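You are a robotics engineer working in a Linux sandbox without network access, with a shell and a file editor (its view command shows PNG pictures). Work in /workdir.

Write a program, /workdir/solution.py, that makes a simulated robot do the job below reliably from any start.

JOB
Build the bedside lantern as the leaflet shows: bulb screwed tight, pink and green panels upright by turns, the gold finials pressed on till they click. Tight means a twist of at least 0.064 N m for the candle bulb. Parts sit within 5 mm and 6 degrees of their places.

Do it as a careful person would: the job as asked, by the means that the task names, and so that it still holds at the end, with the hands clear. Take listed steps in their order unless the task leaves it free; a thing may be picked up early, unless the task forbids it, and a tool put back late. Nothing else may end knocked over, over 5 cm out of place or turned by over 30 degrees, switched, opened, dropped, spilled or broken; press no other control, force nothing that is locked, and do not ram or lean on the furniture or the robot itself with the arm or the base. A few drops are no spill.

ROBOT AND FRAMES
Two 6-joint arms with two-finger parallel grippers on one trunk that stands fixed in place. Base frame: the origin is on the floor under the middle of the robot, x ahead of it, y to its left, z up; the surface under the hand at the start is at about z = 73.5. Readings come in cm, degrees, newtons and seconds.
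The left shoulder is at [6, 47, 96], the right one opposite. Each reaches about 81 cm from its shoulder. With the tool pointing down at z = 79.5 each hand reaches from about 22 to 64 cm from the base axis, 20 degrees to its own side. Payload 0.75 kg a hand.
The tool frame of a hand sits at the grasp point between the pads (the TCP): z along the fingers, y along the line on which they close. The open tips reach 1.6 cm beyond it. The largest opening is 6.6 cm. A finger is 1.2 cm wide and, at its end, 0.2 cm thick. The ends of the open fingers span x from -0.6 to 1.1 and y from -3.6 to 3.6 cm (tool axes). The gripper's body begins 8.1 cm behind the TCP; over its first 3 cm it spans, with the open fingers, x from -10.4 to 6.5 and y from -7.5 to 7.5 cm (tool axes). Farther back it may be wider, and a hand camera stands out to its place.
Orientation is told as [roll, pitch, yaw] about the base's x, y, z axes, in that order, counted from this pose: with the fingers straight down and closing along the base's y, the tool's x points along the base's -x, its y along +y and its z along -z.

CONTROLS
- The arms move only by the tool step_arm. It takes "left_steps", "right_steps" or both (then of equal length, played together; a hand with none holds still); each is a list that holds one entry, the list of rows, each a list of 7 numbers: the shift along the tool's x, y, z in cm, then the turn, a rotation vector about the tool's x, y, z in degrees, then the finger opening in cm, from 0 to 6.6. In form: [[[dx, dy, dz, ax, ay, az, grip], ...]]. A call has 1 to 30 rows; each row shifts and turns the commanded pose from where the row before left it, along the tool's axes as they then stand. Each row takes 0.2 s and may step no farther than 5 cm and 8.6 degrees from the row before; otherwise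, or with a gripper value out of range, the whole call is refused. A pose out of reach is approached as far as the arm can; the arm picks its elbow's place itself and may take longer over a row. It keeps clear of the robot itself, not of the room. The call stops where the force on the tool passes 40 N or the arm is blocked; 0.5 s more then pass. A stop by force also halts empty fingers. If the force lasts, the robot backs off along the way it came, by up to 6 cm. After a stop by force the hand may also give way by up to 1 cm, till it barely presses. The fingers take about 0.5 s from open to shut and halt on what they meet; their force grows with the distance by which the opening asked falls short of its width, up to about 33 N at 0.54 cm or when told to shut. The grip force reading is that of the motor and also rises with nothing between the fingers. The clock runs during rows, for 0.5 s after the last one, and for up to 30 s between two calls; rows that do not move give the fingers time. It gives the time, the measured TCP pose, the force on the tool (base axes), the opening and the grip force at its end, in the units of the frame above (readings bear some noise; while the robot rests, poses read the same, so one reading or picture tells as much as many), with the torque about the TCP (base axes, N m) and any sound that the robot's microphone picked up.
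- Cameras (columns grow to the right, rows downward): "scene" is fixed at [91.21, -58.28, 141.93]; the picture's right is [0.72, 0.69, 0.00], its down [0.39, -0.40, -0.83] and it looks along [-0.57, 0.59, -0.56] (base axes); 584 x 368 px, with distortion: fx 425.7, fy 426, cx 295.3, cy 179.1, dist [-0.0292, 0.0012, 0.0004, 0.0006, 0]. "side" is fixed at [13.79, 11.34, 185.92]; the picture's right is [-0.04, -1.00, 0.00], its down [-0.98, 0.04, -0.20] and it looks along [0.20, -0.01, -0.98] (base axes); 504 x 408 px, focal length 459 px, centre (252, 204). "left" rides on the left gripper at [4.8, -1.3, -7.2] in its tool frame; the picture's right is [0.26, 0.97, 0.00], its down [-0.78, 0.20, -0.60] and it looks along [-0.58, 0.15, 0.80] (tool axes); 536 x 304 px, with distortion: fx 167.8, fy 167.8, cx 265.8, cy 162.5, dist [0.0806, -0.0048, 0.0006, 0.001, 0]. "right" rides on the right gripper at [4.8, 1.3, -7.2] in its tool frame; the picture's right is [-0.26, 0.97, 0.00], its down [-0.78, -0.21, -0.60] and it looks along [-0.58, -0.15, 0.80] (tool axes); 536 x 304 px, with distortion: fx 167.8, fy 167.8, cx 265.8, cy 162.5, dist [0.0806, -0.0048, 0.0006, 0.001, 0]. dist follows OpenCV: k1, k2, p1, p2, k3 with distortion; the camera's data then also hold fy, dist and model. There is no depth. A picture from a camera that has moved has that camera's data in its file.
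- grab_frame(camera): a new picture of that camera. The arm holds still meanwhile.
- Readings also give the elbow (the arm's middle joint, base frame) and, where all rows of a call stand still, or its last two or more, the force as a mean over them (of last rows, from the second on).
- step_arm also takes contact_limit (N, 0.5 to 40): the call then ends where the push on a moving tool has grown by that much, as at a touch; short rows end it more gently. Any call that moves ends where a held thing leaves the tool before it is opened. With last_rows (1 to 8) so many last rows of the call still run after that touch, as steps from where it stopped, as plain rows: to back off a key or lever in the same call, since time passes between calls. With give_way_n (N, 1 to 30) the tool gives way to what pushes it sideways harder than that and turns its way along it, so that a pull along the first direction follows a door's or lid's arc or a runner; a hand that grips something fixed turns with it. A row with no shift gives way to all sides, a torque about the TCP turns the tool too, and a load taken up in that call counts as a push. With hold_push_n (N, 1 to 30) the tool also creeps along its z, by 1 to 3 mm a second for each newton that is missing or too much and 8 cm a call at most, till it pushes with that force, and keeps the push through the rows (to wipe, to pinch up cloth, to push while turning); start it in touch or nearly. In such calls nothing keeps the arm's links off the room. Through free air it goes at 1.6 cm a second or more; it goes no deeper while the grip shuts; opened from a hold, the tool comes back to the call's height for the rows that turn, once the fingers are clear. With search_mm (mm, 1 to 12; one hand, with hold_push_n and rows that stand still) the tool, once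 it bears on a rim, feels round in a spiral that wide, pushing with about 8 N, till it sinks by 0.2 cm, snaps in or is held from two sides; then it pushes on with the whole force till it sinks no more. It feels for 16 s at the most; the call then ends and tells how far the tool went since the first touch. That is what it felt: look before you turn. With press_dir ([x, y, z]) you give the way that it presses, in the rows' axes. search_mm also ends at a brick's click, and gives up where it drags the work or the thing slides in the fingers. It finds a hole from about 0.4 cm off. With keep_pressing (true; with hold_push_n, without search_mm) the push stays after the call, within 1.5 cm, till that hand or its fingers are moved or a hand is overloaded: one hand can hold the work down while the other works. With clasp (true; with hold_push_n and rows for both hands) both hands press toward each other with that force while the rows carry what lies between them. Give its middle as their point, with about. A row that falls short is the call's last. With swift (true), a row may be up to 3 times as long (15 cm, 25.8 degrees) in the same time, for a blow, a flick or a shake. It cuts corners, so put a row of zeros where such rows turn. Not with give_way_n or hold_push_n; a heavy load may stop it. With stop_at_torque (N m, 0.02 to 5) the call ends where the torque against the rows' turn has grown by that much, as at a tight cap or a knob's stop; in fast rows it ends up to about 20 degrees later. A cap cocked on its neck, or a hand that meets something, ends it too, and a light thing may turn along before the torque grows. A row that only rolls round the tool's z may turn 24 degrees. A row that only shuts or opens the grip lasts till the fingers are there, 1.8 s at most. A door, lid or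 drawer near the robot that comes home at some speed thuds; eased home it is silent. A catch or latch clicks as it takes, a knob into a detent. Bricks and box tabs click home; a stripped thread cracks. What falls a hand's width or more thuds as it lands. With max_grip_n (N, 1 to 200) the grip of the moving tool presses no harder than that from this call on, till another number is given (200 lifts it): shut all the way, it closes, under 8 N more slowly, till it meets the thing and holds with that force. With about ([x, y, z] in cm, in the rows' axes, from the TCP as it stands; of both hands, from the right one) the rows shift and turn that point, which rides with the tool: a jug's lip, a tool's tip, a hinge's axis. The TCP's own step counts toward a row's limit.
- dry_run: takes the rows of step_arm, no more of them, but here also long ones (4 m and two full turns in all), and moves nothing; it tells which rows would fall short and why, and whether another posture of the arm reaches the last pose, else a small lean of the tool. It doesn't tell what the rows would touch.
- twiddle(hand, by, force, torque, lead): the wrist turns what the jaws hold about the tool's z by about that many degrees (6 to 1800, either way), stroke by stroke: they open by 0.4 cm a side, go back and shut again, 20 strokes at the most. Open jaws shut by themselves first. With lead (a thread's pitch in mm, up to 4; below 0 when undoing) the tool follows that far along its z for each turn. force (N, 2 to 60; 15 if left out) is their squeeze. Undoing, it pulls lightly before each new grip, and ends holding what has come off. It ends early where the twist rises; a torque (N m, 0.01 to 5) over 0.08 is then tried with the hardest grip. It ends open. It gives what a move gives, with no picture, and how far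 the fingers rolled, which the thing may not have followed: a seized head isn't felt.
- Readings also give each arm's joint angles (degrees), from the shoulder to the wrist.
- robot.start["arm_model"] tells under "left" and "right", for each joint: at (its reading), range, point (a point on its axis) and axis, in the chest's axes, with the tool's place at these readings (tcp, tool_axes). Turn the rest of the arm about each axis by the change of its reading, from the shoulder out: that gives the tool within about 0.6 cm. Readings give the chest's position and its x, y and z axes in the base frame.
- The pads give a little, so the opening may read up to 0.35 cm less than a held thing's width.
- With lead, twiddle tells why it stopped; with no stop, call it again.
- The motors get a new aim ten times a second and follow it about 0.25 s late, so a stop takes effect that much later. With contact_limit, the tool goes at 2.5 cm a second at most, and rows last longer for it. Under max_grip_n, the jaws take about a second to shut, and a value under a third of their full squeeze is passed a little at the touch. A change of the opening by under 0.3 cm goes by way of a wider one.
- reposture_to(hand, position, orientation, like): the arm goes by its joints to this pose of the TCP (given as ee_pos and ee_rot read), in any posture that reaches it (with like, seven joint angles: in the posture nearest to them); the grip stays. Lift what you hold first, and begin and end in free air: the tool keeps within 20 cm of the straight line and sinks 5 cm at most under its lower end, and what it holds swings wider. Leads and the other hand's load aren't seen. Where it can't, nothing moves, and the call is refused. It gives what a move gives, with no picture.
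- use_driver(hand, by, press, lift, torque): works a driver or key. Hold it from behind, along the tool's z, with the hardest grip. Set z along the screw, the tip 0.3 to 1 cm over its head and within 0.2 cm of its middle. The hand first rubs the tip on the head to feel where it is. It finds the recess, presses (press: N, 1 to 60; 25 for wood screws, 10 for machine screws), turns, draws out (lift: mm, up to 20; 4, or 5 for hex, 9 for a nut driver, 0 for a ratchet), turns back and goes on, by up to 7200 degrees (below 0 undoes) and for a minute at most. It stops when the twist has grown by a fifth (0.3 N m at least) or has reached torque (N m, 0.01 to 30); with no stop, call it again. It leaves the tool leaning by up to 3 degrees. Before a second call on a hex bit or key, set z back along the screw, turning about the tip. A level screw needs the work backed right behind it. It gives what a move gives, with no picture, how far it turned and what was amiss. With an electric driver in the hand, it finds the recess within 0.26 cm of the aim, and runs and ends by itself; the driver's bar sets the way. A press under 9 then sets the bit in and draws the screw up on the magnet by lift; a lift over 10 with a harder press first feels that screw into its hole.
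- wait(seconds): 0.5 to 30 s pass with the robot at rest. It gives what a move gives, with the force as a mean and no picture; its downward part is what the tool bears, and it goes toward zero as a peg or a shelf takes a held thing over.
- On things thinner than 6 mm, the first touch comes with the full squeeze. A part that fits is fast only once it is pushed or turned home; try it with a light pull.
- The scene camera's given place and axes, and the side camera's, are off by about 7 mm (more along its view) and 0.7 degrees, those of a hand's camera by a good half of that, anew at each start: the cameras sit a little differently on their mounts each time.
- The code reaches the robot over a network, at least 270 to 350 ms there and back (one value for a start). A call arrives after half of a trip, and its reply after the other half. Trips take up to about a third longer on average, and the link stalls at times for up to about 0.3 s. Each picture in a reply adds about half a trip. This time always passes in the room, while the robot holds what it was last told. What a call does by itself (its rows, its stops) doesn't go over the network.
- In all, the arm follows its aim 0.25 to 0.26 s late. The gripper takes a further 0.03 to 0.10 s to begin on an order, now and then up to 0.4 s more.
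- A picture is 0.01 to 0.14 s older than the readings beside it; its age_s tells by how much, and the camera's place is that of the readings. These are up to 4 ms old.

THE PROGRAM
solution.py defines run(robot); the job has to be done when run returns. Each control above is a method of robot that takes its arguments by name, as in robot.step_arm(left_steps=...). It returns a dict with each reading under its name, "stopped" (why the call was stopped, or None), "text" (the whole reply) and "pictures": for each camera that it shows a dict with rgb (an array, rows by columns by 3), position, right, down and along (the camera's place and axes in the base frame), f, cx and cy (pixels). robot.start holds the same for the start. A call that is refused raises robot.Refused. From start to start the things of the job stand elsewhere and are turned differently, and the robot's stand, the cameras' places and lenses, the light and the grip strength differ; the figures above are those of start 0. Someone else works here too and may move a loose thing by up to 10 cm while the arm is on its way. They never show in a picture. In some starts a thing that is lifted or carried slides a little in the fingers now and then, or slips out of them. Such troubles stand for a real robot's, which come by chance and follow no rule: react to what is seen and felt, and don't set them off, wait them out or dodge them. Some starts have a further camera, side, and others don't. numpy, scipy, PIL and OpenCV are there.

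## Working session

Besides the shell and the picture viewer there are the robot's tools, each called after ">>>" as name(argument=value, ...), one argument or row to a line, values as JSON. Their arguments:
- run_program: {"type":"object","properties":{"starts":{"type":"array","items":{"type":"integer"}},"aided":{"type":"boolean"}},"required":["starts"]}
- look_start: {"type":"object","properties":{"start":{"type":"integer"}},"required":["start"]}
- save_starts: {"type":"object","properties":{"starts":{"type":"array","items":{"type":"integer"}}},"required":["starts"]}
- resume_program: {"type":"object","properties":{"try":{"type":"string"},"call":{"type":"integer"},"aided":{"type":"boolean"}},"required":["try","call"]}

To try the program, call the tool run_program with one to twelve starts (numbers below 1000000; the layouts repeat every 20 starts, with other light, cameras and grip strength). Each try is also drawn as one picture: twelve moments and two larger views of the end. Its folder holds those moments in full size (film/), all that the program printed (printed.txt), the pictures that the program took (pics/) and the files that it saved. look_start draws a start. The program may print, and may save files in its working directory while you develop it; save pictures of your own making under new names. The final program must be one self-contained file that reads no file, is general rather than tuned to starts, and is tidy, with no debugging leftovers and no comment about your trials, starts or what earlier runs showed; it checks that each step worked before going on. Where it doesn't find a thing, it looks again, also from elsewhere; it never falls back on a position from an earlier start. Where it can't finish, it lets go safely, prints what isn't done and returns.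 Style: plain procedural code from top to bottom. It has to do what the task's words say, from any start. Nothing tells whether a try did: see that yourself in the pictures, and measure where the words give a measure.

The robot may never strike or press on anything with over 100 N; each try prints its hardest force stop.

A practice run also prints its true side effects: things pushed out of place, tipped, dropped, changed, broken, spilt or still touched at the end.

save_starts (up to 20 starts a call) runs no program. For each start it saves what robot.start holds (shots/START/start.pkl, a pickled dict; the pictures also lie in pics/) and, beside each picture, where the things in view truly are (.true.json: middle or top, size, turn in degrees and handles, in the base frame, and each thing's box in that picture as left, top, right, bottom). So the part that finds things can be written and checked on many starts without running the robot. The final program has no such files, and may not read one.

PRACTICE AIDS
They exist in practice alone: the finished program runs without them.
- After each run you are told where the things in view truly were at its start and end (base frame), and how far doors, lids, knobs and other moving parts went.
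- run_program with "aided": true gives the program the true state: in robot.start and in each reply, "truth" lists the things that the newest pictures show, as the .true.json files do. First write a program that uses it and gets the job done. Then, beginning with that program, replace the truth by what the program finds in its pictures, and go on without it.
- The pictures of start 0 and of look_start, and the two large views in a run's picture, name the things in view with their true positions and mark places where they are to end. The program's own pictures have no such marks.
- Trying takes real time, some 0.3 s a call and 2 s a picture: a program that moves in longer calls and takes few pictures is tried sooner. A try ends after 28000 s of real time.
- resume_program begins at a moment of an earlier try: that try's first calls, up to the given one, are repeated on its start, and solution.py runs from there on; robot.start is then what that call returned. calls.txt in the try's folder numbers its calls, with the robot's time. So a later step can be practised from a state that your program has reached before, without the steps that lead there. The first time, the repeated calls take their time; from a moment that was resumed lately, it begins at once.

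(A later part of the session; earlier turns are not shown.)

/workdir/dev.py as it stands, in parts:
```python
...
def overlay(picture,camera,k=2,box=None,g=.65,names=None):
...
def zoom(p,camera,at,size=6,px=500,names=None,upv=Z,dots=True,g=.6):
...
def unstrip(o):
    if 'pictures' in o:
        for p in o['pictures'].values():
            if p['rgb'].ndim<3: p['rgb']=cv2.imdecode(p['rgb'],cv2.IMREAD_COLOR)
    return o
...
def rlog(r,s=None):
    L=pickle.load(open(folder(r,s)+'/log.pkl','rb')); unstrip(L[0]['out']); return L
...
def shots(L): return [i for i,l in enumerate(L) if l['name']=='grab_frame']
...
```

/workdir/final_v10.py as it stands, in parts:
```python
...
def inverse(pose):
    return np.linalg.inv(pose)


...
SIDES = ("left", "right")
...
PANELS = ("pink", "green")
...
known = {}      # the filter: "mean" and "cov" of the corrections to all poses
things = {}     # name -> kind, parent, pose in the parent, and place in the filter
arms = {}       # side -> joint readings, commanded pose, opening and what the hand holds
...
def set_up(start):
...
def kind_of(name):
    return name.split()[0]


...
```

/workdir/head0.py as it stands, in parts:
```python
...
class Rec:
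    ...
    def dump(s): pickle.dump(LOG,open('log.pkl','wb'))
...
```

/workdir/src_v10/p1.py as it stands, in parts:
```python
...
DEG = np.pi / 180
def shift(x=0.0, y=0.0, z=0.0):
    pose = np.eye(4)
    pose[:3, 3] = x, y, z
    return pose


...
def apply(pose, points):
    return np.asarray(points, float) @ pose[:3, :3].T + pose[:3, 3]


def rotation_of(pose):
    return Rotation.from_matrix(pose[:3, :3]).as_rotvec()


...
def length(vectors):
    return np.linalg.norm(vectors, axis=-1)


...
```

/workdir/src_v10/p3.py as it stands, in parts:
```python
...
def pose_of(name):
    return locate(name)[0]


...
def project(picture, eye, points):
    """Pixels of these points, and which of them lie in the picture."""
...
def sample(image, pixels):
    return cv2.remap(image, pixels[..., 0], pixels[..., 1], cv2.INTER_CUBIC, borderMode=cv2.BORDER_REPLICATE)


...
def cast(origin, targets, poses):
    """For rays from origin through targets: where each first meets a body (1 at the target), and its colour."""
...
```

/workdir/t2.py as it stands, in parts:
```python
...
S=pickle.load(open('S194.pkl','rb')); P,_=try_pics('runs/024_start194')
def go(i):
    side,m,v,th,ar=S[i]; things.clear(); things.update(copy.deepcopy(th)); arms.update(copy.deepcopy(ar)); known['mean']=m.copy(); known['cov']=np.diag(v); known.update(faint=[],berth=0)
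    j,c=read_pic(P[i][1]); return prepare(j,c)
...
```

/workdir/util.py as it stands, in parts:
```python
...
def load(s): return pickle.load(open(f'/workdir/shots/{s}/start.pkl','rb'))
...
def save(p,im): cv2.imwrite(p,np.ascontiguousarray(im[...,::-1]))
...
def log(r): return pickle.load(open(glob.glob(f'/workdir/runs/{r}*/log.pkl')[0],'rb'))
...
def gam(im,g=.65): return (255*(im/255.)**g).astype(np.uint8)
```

```bash
cd /workdir && cat rp.py t.py t2.py dev.py; ls runs | tail -30; nproc; df -h /workdir | tail -1
```

```text
# pictures of a clean (unrecorded) try, matched to its calls
import json,glob,cv2,numpy as np
def try_pics(folder):
    calls=[(int(l.split()[0]),float(l.split()[1]),l.split()[3]) for l in open(folder+'/calls.txt')]
    fs=sorted(glob.glob(folder+'/pics/*.png'),key=lambda f:int(f.split('/')[-1].split('_')[0])); fs=[f for f in fs if '/000_' not in f]
    return {c[0]:(c[1],f) for c,f in zip([c for c in calls if c[2]=='grab_frame'],fs)},calls
def read_pic(f):
    j=json.load(open(f[:-4]+'.json')); j['rgb']=cv2.imread(f)[...,::-1].copy(); return j,f[:-4].split('_')[-1]
from dev import *
import dev
class Done(Exception): pass
class Replay:
    class Refused(Exception): pass
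    def __init__(s,folder,last=10**9):
        s.P,s.calls=try_pics(folder); s.k=0; s.last=last; s.op={k:6.6 for k in SIDES}; s.pics={}
        pics={f[:-4].split('_')[-1]:read_pic(f)[0] for f in glob.glob(folder+'/pics/000_*.png')}
        ref=rlog(23,160)[0]['out']; s.mount={k:inverse(read_pose(ref,k))@camera_pose(ref['pictures'][k]) for k in SIDES}
        s.T={k:s.hand(pics[k],k) for k in SIDES}; s.start={**s.reply(),'pictures':pics}
    def hand(s,j,k):
        T=camera_pose(j)@inverse(s.mount[k]); T[:3,:3]=Rotation.from_matrix(T[:3,:3]).as_matrix(); return T
    def reply(s):
        r=dict(stopped=None,text='',time=0)
        for k in SIDES:
            T=s.T[k]; r[k+'_ee_pos']=T[:3,3]; r[k+'_ee_rot']=Rotation.from_matrix((T@DOWN)[:3,:3]).as_euler('xyz',degrees=True)
            r[k+'_opening']=s.op[k]; r[k+'_contact_force']=[0,0,0]; r[k+'_moment']=[0,0,0]
        return r
    def nxt(s): return min(i for i in s.P if i>s.k)
    def reposture_to(s,**kw): return s.reply()
    def step_arm(s,**kw):
        k='left' if 'left_steps' in kw else 'right'; rows=kw[k+'_steps'][0]
        if rows[-1][6]>0: s.op[k]=rows[-1][6]
        elif 'max_grip_n' in kw:
            T=pose_of(k); n=min([n for n in bodies() if kind_of(n) in WIDTH],key=lambda n:min(length((pose_of(n)@g)[:3,3]-T[:3,3]) for g in GRASPS[kind_of(n)])); s.op[k]={'bulb':3.29,'crown':2.02,'finial':1.73,'post':1.3,'base':2.56}.get(kind_of(n),.39)
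        if 'max_grip_n' not in kw:
            for i in sorted(i for i in s.P if i>s.k)[:2]:
                if s.P[i][1].endswith(k+'.png'): s.T[k]=s.hand(read_pic(s.P[i][1])[0],k); break
            else: s.T[k]=chain(k,arms[k]['aim'])[0] if arms[k]['aim'] is not None else s.T[k]
        return s.reply()
    def grab_frame(s,camera):
        s.k=s.nxt()
        if s.k>s.last: raise Done()
        j,c=read_pic(s.P[s.k][1])
        if c!=camera: raise Done('out of step at %d'%s.k)
        s.T[c]=s.hand(j,c); take_readings(s.reply()); return {'pictures':{c:j}}
from rp import *
import copy,sys,pickle
R=Replay('runs/024_start194',680); S={}
def nt(*a):
    if R.k>=300 and a[0] not in('find','paper'): print(R.k,*[('%.2f'%x if isinstance(x,(float,np.floating)) else x) for x in a])
dev.note=nt; dev.checkpoint=lambda:None
ST=[240]*4+[125,2]; dev.stroke=lambda r,s: ST.pop(0)
dev.square_up=lambda *a: np.zeros(3)
dev.lower=lambda *a: not 340<R.k<625
_l=dev.look
def lk(robot,side,free=True):
    p=_l(robot,side,free); S[R.k]=(side,known['mean'].copy(),np.diag(known['cov']).copy(),copy.deepcopy(things),copy.deepcopy(arms)); return p
dev.look=lk
try: run(R)
except Done as e: print('done',e)
pickle.dump(S,open('S194.pkl','wb'))
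from rp import *
import pickle,copy
S=pickle.load(open('S194.pkl','rb')); P,_=try_pics('runs/024_start194')
def go(i):
    side,m,v,th,ar=S[i]; things.clear(); things.update(copy.deepcopy(th)); arms.update(copy.deepcopy(ar)); known['mean']=m.copy(); known['cov']=np.diag(v); known.update(faint=[],berth=0)
    j,c=read_pic(P[i][1]); return prepare(j,c)
if __name__=='__main__':
    rows=[[],[]]
    for i in (342,345,348,351):
        p=go(i); at=apply(pose_of('pink 1'),[0,0,7])
        rows[0].append(zoom(p,'left camera',at,22,380,['pink 1'])); rows[1].append(zoom(p,'left camera',at,22,380,dots=False))
    save('v/a.png',np.vstack([np.hstack(r) for r in rows]))
import sys,time
from util import load,truth,log,pic,sheet,save,up,gam,ortho,virt
import pickle,glob
for f in sorted(glob.glob('/workdir/src/p[0-9].py')): exec(compile(open(f).read(),f,'exec'))
np.set_printoptions(precision=2,suppress=True,linewidth=190)
KIND={'lantern base':'base','lantern post':'post','plum blossom panel':'pink','bamboo panel':'green','gold finial':'finial','lantern crown':'crown'}
def overlay(picture,camera,k=2,box=None,g=.65,names=None):
    names=names or bodies(); e=outlines(picture,pose_of(camera),names)
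    eye,world,outward,rows=place_edges(e,names,camera)
    im=gam(up(picture['rgb'],k),g).copy()
    if len(world):
        off,found=seek_edges(picture,eye,world,outward,e,np.full(len(world),2.5))
        for u,o,f in zip(project(picture,eye,world)[0],off,found):
            col=(0,255,0) if f and abs(o)<.6 else (255,255,0) if f and o>0 else (0,200,255) if f else (255,0,255)
            cv2.circle(im,(int((u[0]+.5)*k*8-4),int((u[1]+.5)*k*8-4)),6,col,-1,cv2.LINE_AA,3)
    return im if box is None else im[box[1]*k:box[3]*k,box[0]*k:box[2]*k]
def from_truth(s,sp=.05):
    n={}
    for t in truth(s):
        k=KIND[t['name']]; n[k]=n.get(k,0)+1; name=k if k in('base','crown') else f'{k} {n[k]}'
        yaw=t['yaw']+(0 if k in('base','crown') else 0)
        P=shift(*t['centre'][:2],t['foot_top_z'][0])@spin(yaw)
        declare(name,[sp,sp,0,0,0,.7 if k not in('post','finial') else 0],k,None,P)
        if k=='post': declare(f'cup {n[k]}',[sp,sp,0,0,0,0],'cup',None,P)
        if k in('pink','green'): declare(f'stand {k} {n[k]}',[sp,sp,0,0,0,.7],'stand',None,P)
def at_picture(side,picture):
    T=camera_pose(picture)@inverse(things[side+' camera']['pose']); set_angles(side,joints_for(side,T))
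def st(n): return known['mean'][things[n]['slot']]
def sd(n): return np.sqrt(np.diag(known['cov']))[things[n]['slot']]
def restore(f='t1.pkl'):
    P,th,cov=pickle.load(open(f,'rb')); set_up(log('003')[0][2]); things.update(th); known['cov']=cov; return P
def goto(P,i):
    m,a,side,p,rep=P[i]; take_readings(rep); known['mean']=m.copy(); arms[side]['angles']=a; return side,p
def zoom(p,camera,at,size=6,px=500,names=None,upv=Z,dots=True,g=.6):
    eye=pose_of(camera); at=np.array(at,float); a=at-eye[:3,3]; D=length(a); a=a/D; r=unit(np.cross(a,upv)); dn=np.cross(a,r)
    U,V=np.meshgrid(*[(np.arange(px)-px/2+.5)/px*size]*2)
    im=gam(sample(p['rgb'],project(p,eye,at+U[...,None]*r+V[...,None]*dn)[0]),g).copy()
    if dots:
        names=names or bodies(); e=outlines(p,eye,names); _,W,O,_=place_edges(e,names,camera); W=W-eye[:3,3]; W=W/(W@a)[:,None]*D
        for w in W:
            u=np.array([w@r,w@dn])/size*px+px/2-.5
            if abs(u).max()<3000: cv2.circle(im,(int(u[0]*8),int(u[1]*8)),10,(0,255,0),-1,cv2.LINE_AA,3)
    return im
def unstrip(o):
    if 'pictures' in o:
        for p in o['pictures'].values():
            if p['rgb'].ndim<3: p['rgb']=cv2.imdecode(p['rgb'],cv2.IMREAD_COLOR)
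    return o
def folder(r,s=None): return sorted(glob.glob(f'/workdir/runs/{r:03d}_start{s}' if s is not None else f'/workdir/runs/{r:03d}_*'))[0]
def rlog(r,s=None):
    L=pickle.load(open(folder(r,s)+'/log.pkl','rb')); unstrip(L[0]['out']); return L
def rpic(L,i): c,p=list(unstrip(L[i]['out'])['pictures'].items())[0]; return prepare(p,c)
def jump(L,i):
    cam,S=list(L[i]['snaps'].items())[0]
    things.clear(); things.update(S['things']); arms.update(S['arms']); known['mean']=S['mean'].copy(); known['cov']=np.diag(S['sd']**2)
    return cam,rpic(L,i)
def shots(L): return [i for i,l in enumerate(L) if l['name']=='grab_frame']
def scat(x,y,c=None,title='',size=(300,260)):
    im=np.full((size[1],size[0],3),255,np.uint8); x=np.array(x,float);y=np.array(y,float); c=np.zeros(len(x),int) if c is None else np.unique(c,return_inverse=True)[1]
    cols=[(0,0,255),(255,0,0),(0,160,0),(200,150,0),(180,0,180),(0,180,180),(0,0,0),(120,120,120)]
    x0,x1,y0,y1=x.min(),x.max()+1e-9,y.min(),y.max()+1e-9; f=lambda a,b:(int(10+(a-x0)/(x1-x0)*(size[0]-20)),int(size[1]-18-(b-y0)/(y1-y0)*(size[1]-40)))
    cv2.line(im,f(x0,0),f(x1,0),(200,200,200))
    for a,b,k in zip(x,y,c): cv2.circle(im,f(a,b),1,cols[k%8],-1)
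    cv2.putText(im,'%s y %.2f..%.2f'%(title,y0,y1),(2,13),0,.45,(0,0,0)); cv2.putText(im,'x %.2f..%.2f'%(x0,x1),(2,size[1]-3),0,.45,(0,0,0)); im[:,-1]=0; im[-1]=0
    return im
def note(*a): print(*[("%.2f"%x) if isinstance(x,(float,np.floating)) else x for x in a])
def checkpoint(): pass
def wire(p,camera,at,size,px,segs,upv,g=.5):
    im=zoom(p,camera,at,size,px,None,upv,False,g); eye=pose_of(camera); a=np.array(at)-eye[:3,3]; D=length(a); a=a/D; r=unit(np.cross(a,upv)); dn=np.cross(a,r)
    for col,W in segs:
        W=np.array(W)-eye[:3,3]; W=W/(W@a)[:,None]*D; u=np.c_[W@r,W@dn]/size*px+px/2-.5
        cv2.polylines(im,[(u*8).astype(np.int32)],False,col,1,cv2.LINE_AA,3)
    return im
def panel_wire(n):
    T=pose_of(n); return [((0,255,0),apply(T,[[-2.93,y,13.5],[-2.93,y,0],[2.93,y,0],[2.93,y,13.5],[-2.93,y,13.5]])) for y in(-.21,.21)]
020_start140
020_start143
020_start147
020_start148
021_start143
022_start143
023_start160
023_start161
023_start162
023_start164
023_start165
023_start166
023_start167
023_start168
023_start169
023_start170
023_start171
023_start173
024_start180
024_start183
024_start187
024_start188
024_start192
024_start193
024_start194
024_start195
024_start196
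024_start197
024_start198
024_start199
2
/dev/vda        252G   13G   69G  16% /
```

```bash
cd /workdir && ls runs/024_start180 runs/024_start180/film | head -40; cat t4.py; python - <<'E'
import cv2,glob,numpy as np
im=cv2.imread('runs/024_start180/film.png'); print(im.shape)
E
```

```text
runs/024_start180:
calls.txt
film
film.png
pics
printed.txt
solution.py

runs/024_start180/film:
00_0s.png
01_37s.png
02_100s.png
03_146s.png
04_207s.png
05_293s.png
06_405s.png
07_561s.png
08_777s.png
09_912s.png
10_1073s.png
11_1240s.png
import glob,re,numpy as np
n=0
for f in sorted(glob.glob('runs/01[78]*/notes.txt')+glob.glob('runs/02[03]*/notes.txt')):
    L=open(f).read().split('\n'); held=None; tilt=None
    for k,l in enumerate(L):
        if m:=re.search(r'\] plan \S+ (\w+) (\w+ ?\d?) .* (\S+)$',l): cand,tilt=m[2].strip(),m[3]
        if '] opening' in l: held=cand; t0=int(l[1:].split()[0])
        if '] lower' in l or '] placed' in l or 'stroke' in l: low=True
        if '] placed' in l or 'stroke' in l: held=None
        if (m:=re.search(r'^\[(\d+).*again (\w+ ?\d?) (\d\.\d\d) (\d\.\d\d) \[(.*)\]',l)) and m[2].strip()==held:
            n+=1
            if float(m[4])>=float(m[3])+.12 and L[k-2].find('lower')<0:
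                nx=[re.sub(r'.*inspect ','',x).replace(held+' ','')[:16] for x in L[k+1:k+8] if 'inspect' in x][:2]
                print(f[5:17],held,'t%s'%tilt[:-3],'+%d'%(int(m[1])-t0),re.sub(r'.*inspect ','',L[k-1]).replace(held+' ','')[:16],'|',m[3],m[4],np.round([float(x) for x in m[5].split()],2)[[0,2,4]],nx)
print(n)
(1000, 1280, 3)
```

```bash
cd /workdir && python - <<'E'
import cv2,glob,numpy as np
from util import save
ims=[]
for f in sorted(glob.glob('runs/024_*/film/11_*.png')):
    im=cv2.imread(f)[...,::-1]; ims.append((f,im))
print(ims[0][1].shape)
im=cv2.imread('runs/024_start180/film.png')[...,::-1]
save('v/a.png',im)
E
```

```text
(400, 640, 3)
```

View /workdir/v/a.png

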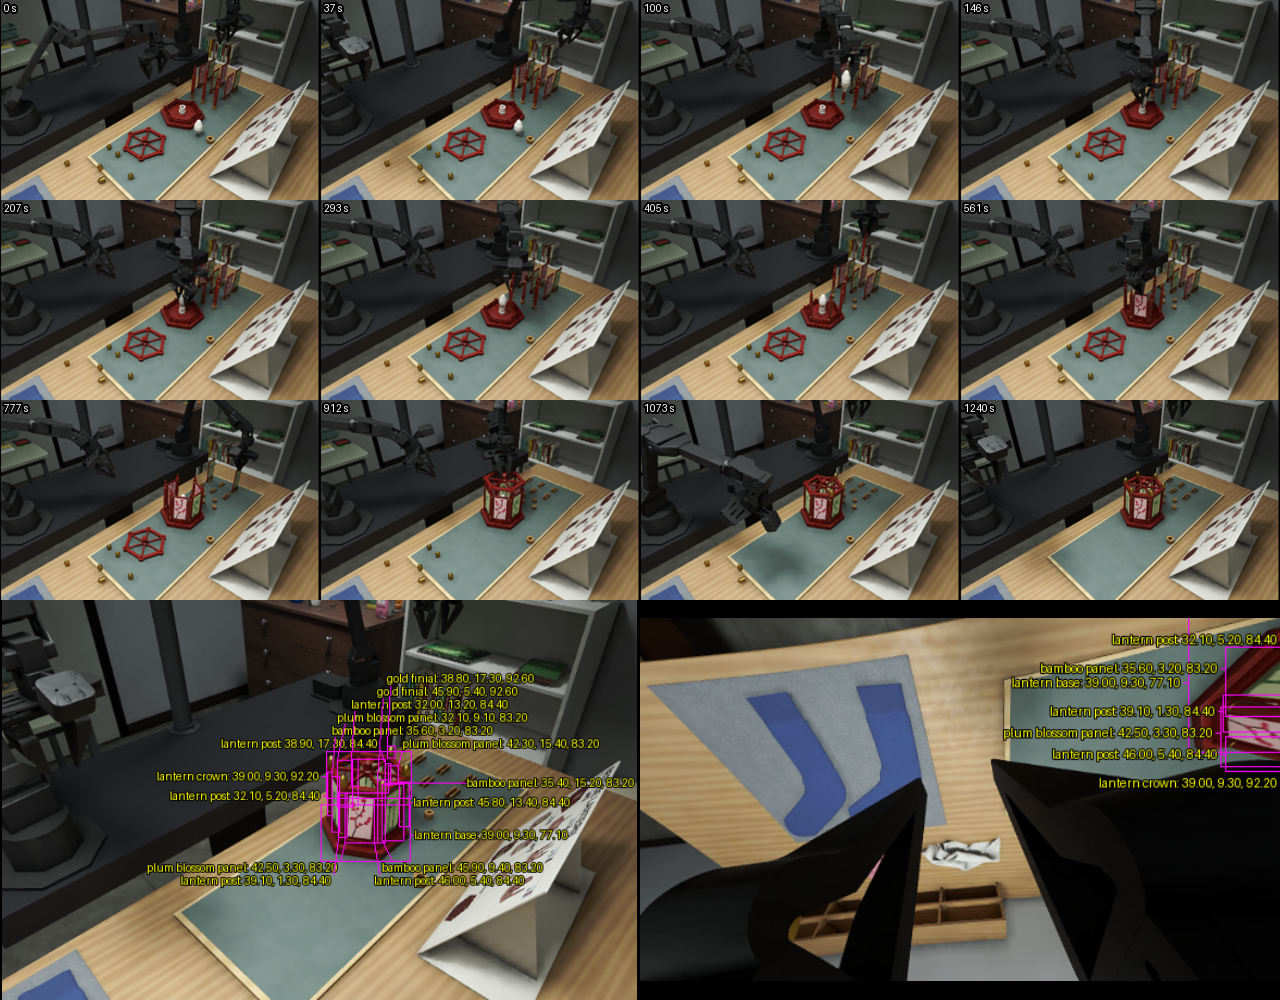

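```bash
cd /workdir && python - <<'E'
import cv2,glob,numpy as np
from util import save,gam
ims=[]
for f in sorted(glob.glob('runs/024_*/film/11_*.png')):
    im=cv2.imread(f)[...,::-1].astype(np.float32)
    red=((im[...,0]>1.9*im[...,1])&(im[...,0]>1.9*im[...,2])&(im[...,0]>60)).astype(np.float32); red[:90]=0
    s=cv2.boxFilter(red,-1,(61,61)); y,x=np.unravel_index(s.argmax(),s.shape)
    x=int(np.clip(x,80,560)); y=int(np.clip(y,80,320))
    c=cv2.resize(gam(im[y-80:y+80,x-80:x+80].astype(np.uint8),.7),(320,320),interpolation=cv2.INTER_CUBIC).copy()
    cv2.putText(c,f.split('/')[1][-3:],(4,18),0,.6,(255,255,0),2); ims.append(c)
save('v/a.png',np.vstack([np.hstack(ims[k:k+4]) for k in (0,4,8)]))
E
```

```text
(no output)
```

View /workdir/v/a.png

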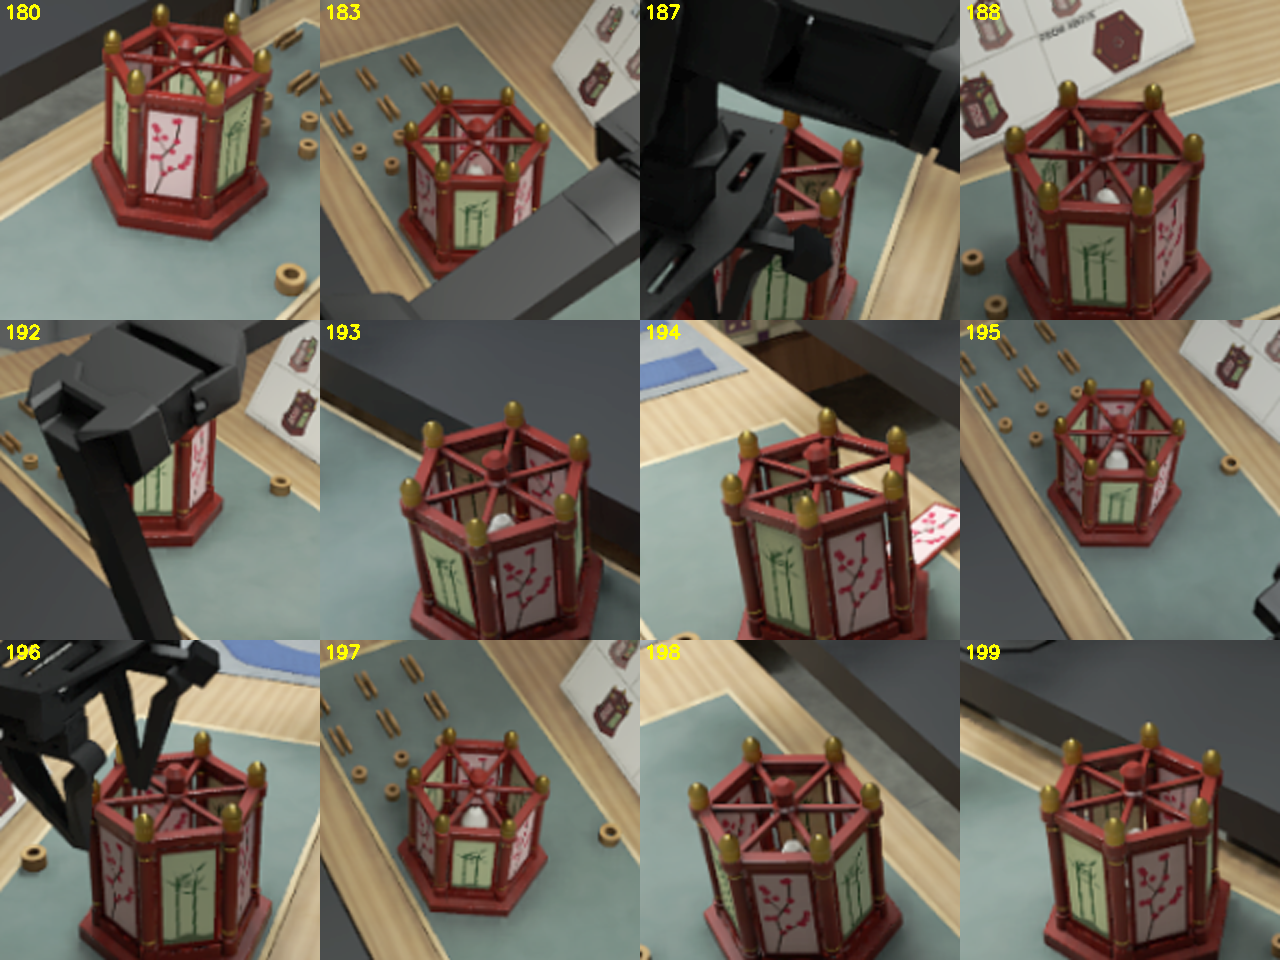

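```bash
cd /workdir && python - <<'E'
from t2 import *
print([(i,S[i][0]) for i in sorted(S) if 325<=i<=380])
rows=[[],[]]
for i in (345,346,348,349):
    p=go(i); side=S[i][0]; at=apply(pose_of('pink 1'),[0,0,7 if side=='left' else 11])
    if side=='left':
        rows[0].append(zoom(p,side+' camera',at,22,360,['pink 1'])); rows[1].append(zoom(p,side+' camera',at,22,360,dots=False))
    else:
        rows[0].append(cv2.resize(overlay(p,side+' camera',2,(170,10,430,270),names=['pink 1']),(360,360))); rows[1].append(cv2.resize(gam(p['rgb'],.65)[10:270,170:430],(360,360),interpolation=cv2.INTER_CUBIC))
save('v/a.png',np.vstack([np.hstack(r) for r in rows]))
E
```

```text
[(325, 'left'), (327, 'right'), (328, 'left'), (331, 'right'), (333, 'right'), (335, 'right'), (338, 'right'), (342, 'left'), (343, 'right'), (345, 'left'), (346, 'right'), (348, 'left'), (349, 'right'), (351, 'left'), (352, 'right'), (361, 'left'), (362, 'right'), (372, 'left'), (373, 'right'), (375, 'left'), (376, 'right')]
```

View /workdir/v/a.png

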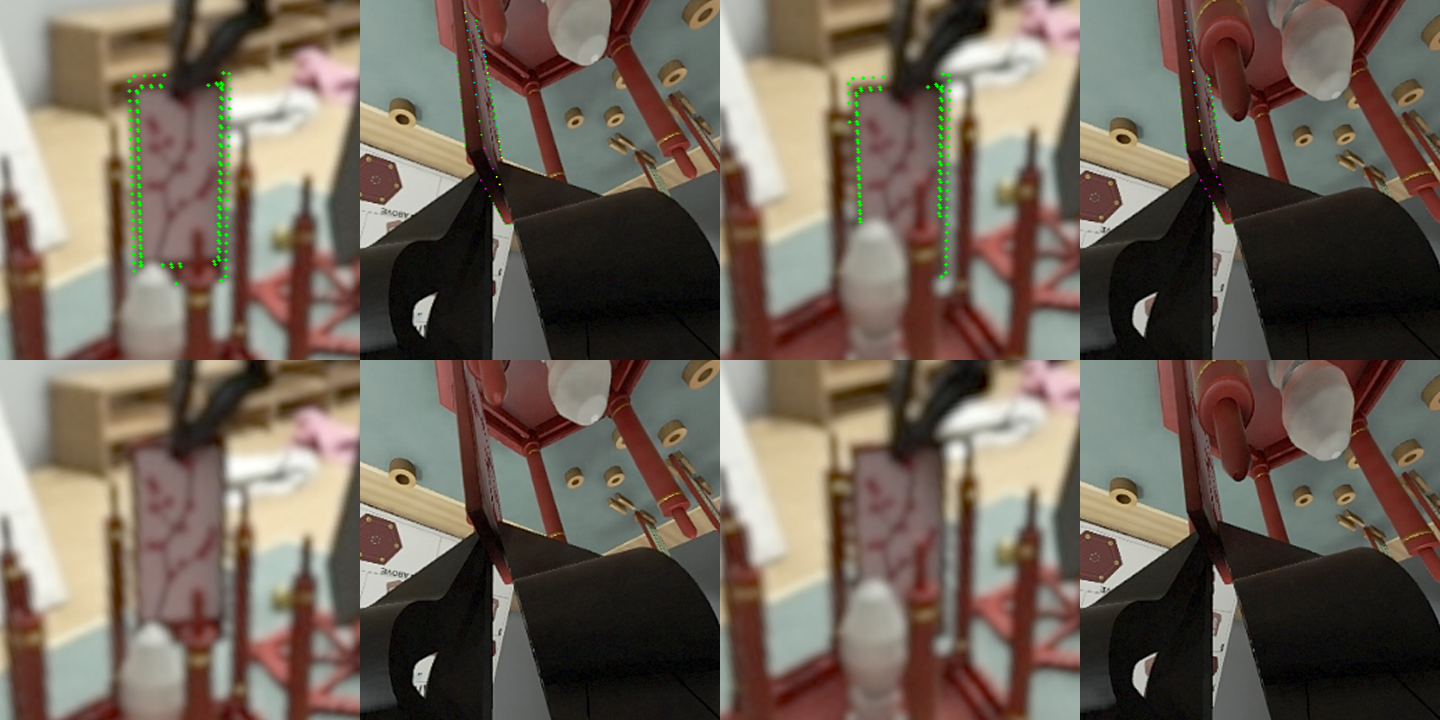

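```bash
cd /workdir
cat rec.py | head -60; cat > ex1.py <<'E'
# gather own-camera pictures of held panels from the recorded runs
from dev import *
import os,copy
out=[]
for f in sorted(glob.glob('runs/01[789]_*/log.pkl')+glob.glob('runs/02[03]_*/log.pkl')):
    L=pickle.load(open(f,'rb')); unstrip(L[0]['out']); set_up(L[0]['out']); seq=None
    for i in shots(L):
        if not L[i].get('snaps'): continue
        cam,S=list(L[i]['snaps'].items())[0]; side=cam.split()[0]
        held=[(s,S['arms'][s]['held']) for s in SIDES if S['arms'][s]['held']]
        if not held or kind_of(held[0][1]) not in PANELS: seq=None; continue
        if held[0][0]!=side: continue
        things.clear(); things.update(S['things']); arms.update(S['arms']); known['mean']=S['mean'].copy()
        name=held[0][1]; p=list(L[i]['out']['pictures'].values())[0]; H=inverse(pose_of(side))
        if seq is None: seq=dict(run=f[5:-8],name=name,side=side,fr=[]); out.append(seq)
        seq['fr'].append(dict(i=i,p=dict(p),eye=H@pose_of(side+' camera'),pose=H@pose_of(name),op=arms[side]['opening'],hand=pose_of(side)))
pickle.dump(out,open('held.pkl','wb')); print(len(out),sum(len(s['fr']) for s in out))
E
time python ex1.py
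```

```text
import pickle, time, copy, traceback, base64, zlib
LOG = []
_CP = {}
def _strip(reply):
    out = dict(reply)
    if "pictures" in out:
        out["pictures"] = {k: {**p, "rgb": cv2.imencode(".png", p["rgb"], [cv2.IMWRITE_PNG_COMPRESSION, 1])[1]} for k, p in out["pictures"].items()}
    return out
def _snap():
    return dict(mean=known["mean"].copy(), sd=np.sqrt(abs(np.diag(known["cov"]))), things=copy.deepcopy(things), arms=copy.deepcopy(arms))
def note(*a):
    with np.printoptions(precision=2, suppress=True, linewidth=200):
        line = "[%d %.0fs] " % (len(LOG) - 1, _T[0]) + " ".join(("%.2f" % x) if isinstance(x, (float, np.floating)) else str(x) for x in a)
    with open("notes.txt", "a") as f: f.write(line + "\n")
_T = [0]; _T0 = [0]; CAP = 2100
def checkpoint():
    _CP[len(LOG) - 1] = zlib.compress(pickle.dumps((known, things, arms)))
    note("CHECKPOINT")
class Spy:
    def __init__(self, robot):
        self._r = robot; self.start = robot.start; self.Refused = robot.Refused
        LOG.append(dict(name="start", kw={}, out=_strip(robot.start)))
    def __getattr__(self, name):
        def f(**kw):
            pre = copy.deepcopy(arms)
            if _T[0] - _T0[0] > CAP or time.process_time() > 600: raise RuntimeError("dev cap")
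            try: out = getattr(self._r, name)(**kw)
            except self._r.Refused as e:
                note("REFUSED", name, e); raise
            LOG.append(dict(name=name, kw=kw, out=_strip(out), arms=pre))
            _T[0] = out.get("time", _T[0])
            odd = [l for l in out.get("text", "").split("\n") if not l.startswith(("left_", "right_", "chest", "time", "left joints", "right joints"))] if name not in ("grab_frame", "dry_run") else []
            if odd: note(name, odd)
            return out
        return f
_look = look
def look(robot, side, *a, **k):
    before = known["mean"].copy()
    picture = _look(robot, side, *a, **k)
    LOG[-1]["snaps"] = {side: dict(_snap(), before=before, match=picture.get("match"))}
    return picture
_run = run
def run(robot):
    t = time.process_time()
    try:
        robot = Spy(robot)
        if "RESUME" in globals():
            LOG.extend([dict(name="", kw={}, out={})] * RESUME[0])
            kn, th, ar = pickle.loads(zlib.decompress(base64.b64decode(RESUME[1])))
            things.update(th); arms.update(ar); known.update(kn)
            globals().get("experiment", build)(robot)
        else: _run(robot)
    except Exception:
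        note(traceback.format_exc()); print(traceback.format_exc()[-200:])
    finally:
        note("cpu", time.process_time() - t)
        pickle.dump(LOG, open("log.pkl", "wb"))
        pickle.dump(_CP, open("cp.pkl", "wb"))
382 1582
real	0m26.445s
user	0m13.225s
sys	0m2.402s
```

```bash
cd /workdir && cat > pt.py <<'E'
from dev import *
import dev
Q=pickle.load(open('held.pkl','rb'))
set_up(rlog(23,160)[0]['out'])
def pic_of(fr):
    p=dict(fr['p'])
    if p['rgb'].ndim<3: p['rgb']=cv2.imdecode(p['rgb'],cv2.IMREAD_COLOR)
    return p
def detail(p):
    g=np.log(p['rgb'][...,1].astype(np.float32)+12)
    return cv2.GaussianBlur(g,(0,0),0.8)-cv2.GaussianBlur(g,(0,0),2.5)
def face_points(fr,side):
    eye,pose=fr['eye'],fr['pose']; o=apply(inverse(pose),eye[:3,3])
    pts=np.array([[x,0.21*np.sign(o[1]),z] for x in np.arange(-2.7,2.71,.2) for z in np.arange(4,13.3,.2)])
    W=apply(pose,pts); poses={f'{side} finger{m}':shift(0,s*fr['op']/2) for m,s in(('-',-1),('+',1))}
    hid=cast(eye[:3,3],W,poses)[0]<1
    pix,ins=project(fr['p2'],eye,W[None]); k=ins[0]&~hid
    return pts[k],length(pts[k]-o)**-3.0
def ncc(ref,w,cur):
    w=w/w.sum(); a=ref-ref@w; b=cur-(cur@w)[...,None]
    return (b@(a*w))/np.sqrt((a*a@w)*((b*b)@w)+1e-12)
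def cands(xs,zs,ts):
    return np.array(list(itertools.product(xs,zs,ts)))
def scores(fr,f0,pts,w,ref,C):
    P=apply(f0['pose'],pts)-[0,0,.7]; t=C[:,2:]*DEG; c,s=np.cos(t),np.sin(t)
    W=np.stack([c*P[:,0]+s*P[:,2]+C[:,:1],0*c+P[:,1],-s*P[:,0]+c*P[:,2]+C[:,1:2]+.7],-1)
    return ncc(ref,w,sample(fr['d'],project(fr['p2'],f0['eye'],W)[0]))
def prep(s):
    for fr in s['fr']: fr['p2']=pic_of(fr); fr['d']=detail(fr['p2'])
    f0=s['fr'][0]; pts,w=face_points(f0,s['side']); ref=sample(f0['d'],project(f0['p2'],f0['eye'],apply(f0['pose'],pts)[None])[0])[0]
    return f0,pts,w,ref
if __name__=='__main__':
    R=[]
    for n,s in enumerate(Q):
        f0,pts,w,ref=prep(s)
        for k,fr in enumerate(s['fr'][1:]):
            R.append((n,k+1,scores(fr,f0,pts,w,ref,np.zeros((1,3)))[0],len(pts)))
        for fr in s['fr']: del fr['p2'],fr['d']
    R=np.array(R); pickle.dump(R,open('R.pkl','wb'))
    print(np.percentile(R[:,2],[0,1,2,5,10,25,50,75]),np.percentile(R[:,3],[0,50,100]),len(R))
    print(np.histogram(R[:,2],np.arange(-.4,1.01,.1))[0])
E
time python pt.py
```

```text
[0.01 0.24 0.33 0.42 0.52 0.63 0.73 0.8 ] [ 519. 1001. 1196.] 1200
[  0   0   0   0   3   5  13  33  56 120 252 405 278  35]
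real	0m9.945s
user	0m9.736s
sys	0m0.291s
```

```bash
cd /workdir && cat > pt2.py <<'E'
from pt import *
R=pickle.load(open('R.pkl','rb'))
C=cands(np.arange(-.75,.76,.15),np.arange(-.8,1.3,.2),np.arange(-10.5,10.6,1.5))
def best(fr,f0,pts,w,ref):
    sc=scores(fr,f0,pts,w,ref,C); c=C[sc.argmax()]
    F=c+cands(np.arange(-2,3)*.05,np.arange(-2,3)*.07,np.arange(-2,3)*.5); sc=scores(fr,f0,pts,w,ref,F); return F[sc.argmax()],sc.max()
O=[]
for n,k,z,_ in R[np.argsort(R[:,2])][:160]:
    s=Q[int(n)]; f0,pts,w,ref=prep(s); fr=s['fr'][int(k)]; c,b=best(fr,f0,pts,w,ref)
    D=fr['pose']@inverse(f0['pose']); km=np.r_[(apply(D,[0,0,.7])-[0,0,.7])[[0,2]],rotation_of(D)[1]/DEG]
    O.append((n,k,z,b,*c,*km))
    for f in s['fr']: del f['p2'],f['d']
O=np.array(O); pickle.dump(O,open('O.pkl','wb'))
for o in O[O[:,3]-O[:,2]>.1]: s=Q[int(o[0])]; print(s['run'],s['name'],s['side'][0],int(o[0]),int(o[1]),o[2:4],o[4:7],o[7:])
print(np.percentile(O[:,3]-O[:,2],[50,75,90]))
E
time python pt2.py | cut -c1-120 | head -70
```

```text
020_start137 pink 3 r 251 1 [0.01 0.22] [-0.8  -0.94 -8.  ] [ 0.   -0.02  0.5 ]
023_start165 green 2 l 332 3 [0.06 0.3 ] [ 0.05 -0.33  3.5 ] [ 0.05 -0.05 -0.27]
023_start168 green 1 r 353 1 [0.1  0.24] [ 0.15 -0.33  0.  ] [0.1  0.01 0.12]
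023_start167 pink 3 r 342 2 [0.16 0.59] [-0.05  0.6   1.  ] [-0.05  0.06  0.39]
023_start167 pink 3 r 342 3 [0.17 0.57] [-0.1   0.67  1.  ] [-0.05  0.07  0.37]
020_start135 green 2 l 242 3 [0.18 0.57] [ 0.1 -0.4  4. ] [0.01 0.04 0.14]
020_start134 pink 3 r 231 8 [0.22 0.38] [ 0.05  0.07 11.5 ] [-0.14  0.28 12.09]
019_start123 green 2 l 185 3 [0.23 0.51] [ 0.1 -0.4  3. ] [ 0.07 -0.06  0.28]
020_start137 pink 3 r 251 3 [0.24 0.34] [ 0.7   1.27 11.5 ] [-0.01  0.01  0.68]
017_start84 green 2 l 18 3 [0.25 0.44] [ 0.15 -0.47  2.  ] [ 0.07 -0.05  0.06]
018_start106 green 2 l 108 3 [0.25 0.5 ] [ 0.   -0.27  4.  ] [ 0.01 -0.05 -0.05]
023_start162 green 2 l 318 4 [0.28 0.48] [ 0.45 -0.67 -1.5 ] [-0.01 -0.06  0.12]
017_start97 green 2 l 65 3 [0.29 0.68] [ 0.35 -0.8  11.5 ] [ 0.27 -0.19  9.17]
019_start126 green 2 l 201 3 [0.32 0.57] [ 0.15 -0.47  2.  ] [ 0.06 -0.06  0.06]
023_start161 pink 1 l 308 4 [0.33 0.75] [-0.15  1.13  1.5 ] [0.05 0.7  0.91]
023_start161 pink 1 l 308 3 [0.33 0.78] [0.   1.07 0.5 ] [0.06 0.63 0.57]
017_start97 green 2 l 65 2 [0.33 0.58] [ 0.4  -0.94 11.5 ] [ 0.02 -0.   -0.23]
017_start89 green 1 l 32 3 [0.33 0.53] [ 0.1  -0.33  1.5 ] [-0.01 -0.04 -0.36]
023_start161 pink 1 l 308 2 [0.33 0.84] [0.05 1.07 0.  ] [0.06 0.62 0.61]
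018_start115 green 2 l 156 3 [0.39 0.49] [-0.1  -0.07  2.5 ] [ 0.03 -0.01  0.28]
023_start168 pink 1 l 351 1 [0.39 0.58] [ 0.1  -0.94 -4.  ] [ 0.02 -0.03  0.04]
020_start143 green 1 l 281 2 [0.39 0.8 ] [0.1  0.87 1.5 ] [0.27 0.53 0.11]
020_start132 green 2 l 222 4 [0.39 0.53] [ 0.55 -0.73 -2.  ] [ 0.02 -0.1   0.57]
018_start103 green 2 l 101 3 [0.4  0.57] [ 0.1 -0.2  3. ] [ 0.07 -0.03 -0.22]
020_start143 green 1 l 281 3 [0.4  0.79] [ 0.25  0.6  -2.  ] [0.28 0.53 0.32]
020_start143 green 1 l 281 1 [0.42 0.84] [0.1  0.87 1.  ] [0.03 0.05 0.19]
023_start164 green 2 l 325 4 [0.42 0.54] [ 0.05 -0.33  1.  ] [ 0.07 -0.09  1.09]
020_start138 green 3 l 263 3 [0.42 0.55] [0.15 0.6  0.5 ] [ 0.01  0.66 -0.35]
018_start118 green 2 l 163 3 [0.42 0.61] [-0.05 -0.13  4.  ] [-0.01 -0.01 -0.21]
020_start138 green 2 l 262 3 [0.42 0.64] [ 0.2 -0.4  1. ] [ 0.01  0.02 -0.51]
017_start97 green 2 l 65 4 [0.43 0.59] [ 0.4  -0.87  9.5 ] [-0.03 -0.13 17.87]
023_start164 green 2 l 325 5 [0.43 0.6 ] [ 0.05 -0.33  1.  ] [ 0.06 -0.11  1.14]
017_start99 green 3 l 82 1 [0.43 0.55] [-0.05  0.54  0.  ] [-0.01 -0.   -0.04]
019_start123 pink 2 r 180 2 [0.44 0.55] [ 0.55  0.2  -5.5 ] [-0.02  0.    0.02]
023_start164 green 2 l 325 7 [0.44 0.54] [ 0.05 -0.33  1.  ] [ 0.04 -0.15  2.45]
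020_start143 pink 1 l 279 3 [0.45 0.56] [ 0.1  0.4 -1. ] [0.01 0.04 0.18]
019_start123 pink 3 l 182 3 [0.45 0.82] [-0.05  0.53  0.5 ] [0.03 0.01 0.09]
020_start143 pink 1 l 279 2 [0.46 0.6 ] [0.05 0.46 0.  ] [0.   0.03 0.11]
020_start138 green 3 l 263 2 [0.46 0.58] [-0.05  0.47 -0.5 ] [ 0.02 -0.   -0.06]
019_start123 pink 2 r 180 3 [0.46 0.61] [ 0.6   0.27 -7.  ] [-0.02  0.    0.01]
023_start164 green 2 l 325 3 [0.46 0.58] [ 0.05 -0.27  1.  ] [ 0.09 -0.06  0.2 ]
023_start161 green 2 l 311 3 [0.47 0.63] [-0.25  0.73  3.5 ] [ 0.03  0.21 -0.51]
020_start138 green 3 l 263 1 [0.47 0.59] [ 0.1   0.33 -1.  ] [ 0.02 -0.01 -0.04]
017_start85 green 2 l 25 3 [0.49 0.61] [ 0.   -0.13  2.  ] [ 0.01 -0.03 -0.41]
020_start143 pink 1 l 279 1 [0.49 0.68] [ 0.05  0.53 -0.5 ] [-0.    0.03  0.07]
023_start161 green 2 l 311 2 [0.49 0.69] [ 0.5   0.27 -5.  ] [ 0.04  0.21 -0.49]
019_start123 green 2 l 185 2 [0.5  0.61] [-0.05 -0.2   2.  ] [ 0.07 -0.04  0.26]
019_start123 pink 3 l 182 2 [0.5  0.83] [-0.05  0.54  0.5 ] [ 0.03 -0.    0.1 ]
023_start161 green 2 l 311 1 [0.51 0.7 ] [-0.25  0.73  2.5 ] [ 0.05  0.17 -0.52]
020_start143 green 2 l 282 1 [0.54 0.77] [0.15 0.53 1.  ] [ 0.02  0.01 -0.52]
023_start168 pink 3 l 350 3 [0.54 0.71] [ 0.1 -0.8 -4. ] [ 0.09  0.01 -0.45]
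020_start135 green 2 l 242 2 [0.56 0.67] [ 0.1  -0.33  0.5 ] [0.01 0.05 0.05]
023_start164 green 3 l 326 2 [0.56 0.7 ] [-0.2  0.6  1.5] [ 0.04  0.02 -0.09]
[0.05 0.13 0.24]
real	0m21.404s
user	0m36.301s
sys	0m3.181s
```

```bash
cd /workdir && cat > pt3.py <<'E'
from pt import *
def crop(n,k):
    s=Q[n]; fr=s['fr'][k]; p=pic_of(fr); x0=225 if s['side']=='right' else 205
    im=cv2.resize(gam(p['rgb'],.55)[0:210,x0:x0+105],(175,350),interpolation=cv2.INTER_CUBIC).copy()
    cv2.putText(im,'%d/%d'%(n,k),(2,342),0,.5,(255,255,0)); return im
A=[eval(a) for a in sys.argv[1:]]
ims=[crop(n,j) for n,k in A for j in (0,k)]
while len(ims)%8: ims.append(0*ims[0])
save('v/a.png',np.vstack([np.hstack(ims[k:k+8]) for k in range(0,len(ims),8)]))
E
python pt3.py 251,1 332,3 353,1 242,3 185,3 318,4 351,1 180,3 308,2 182,2 325,5 350,3
```

```text
(no output)
```

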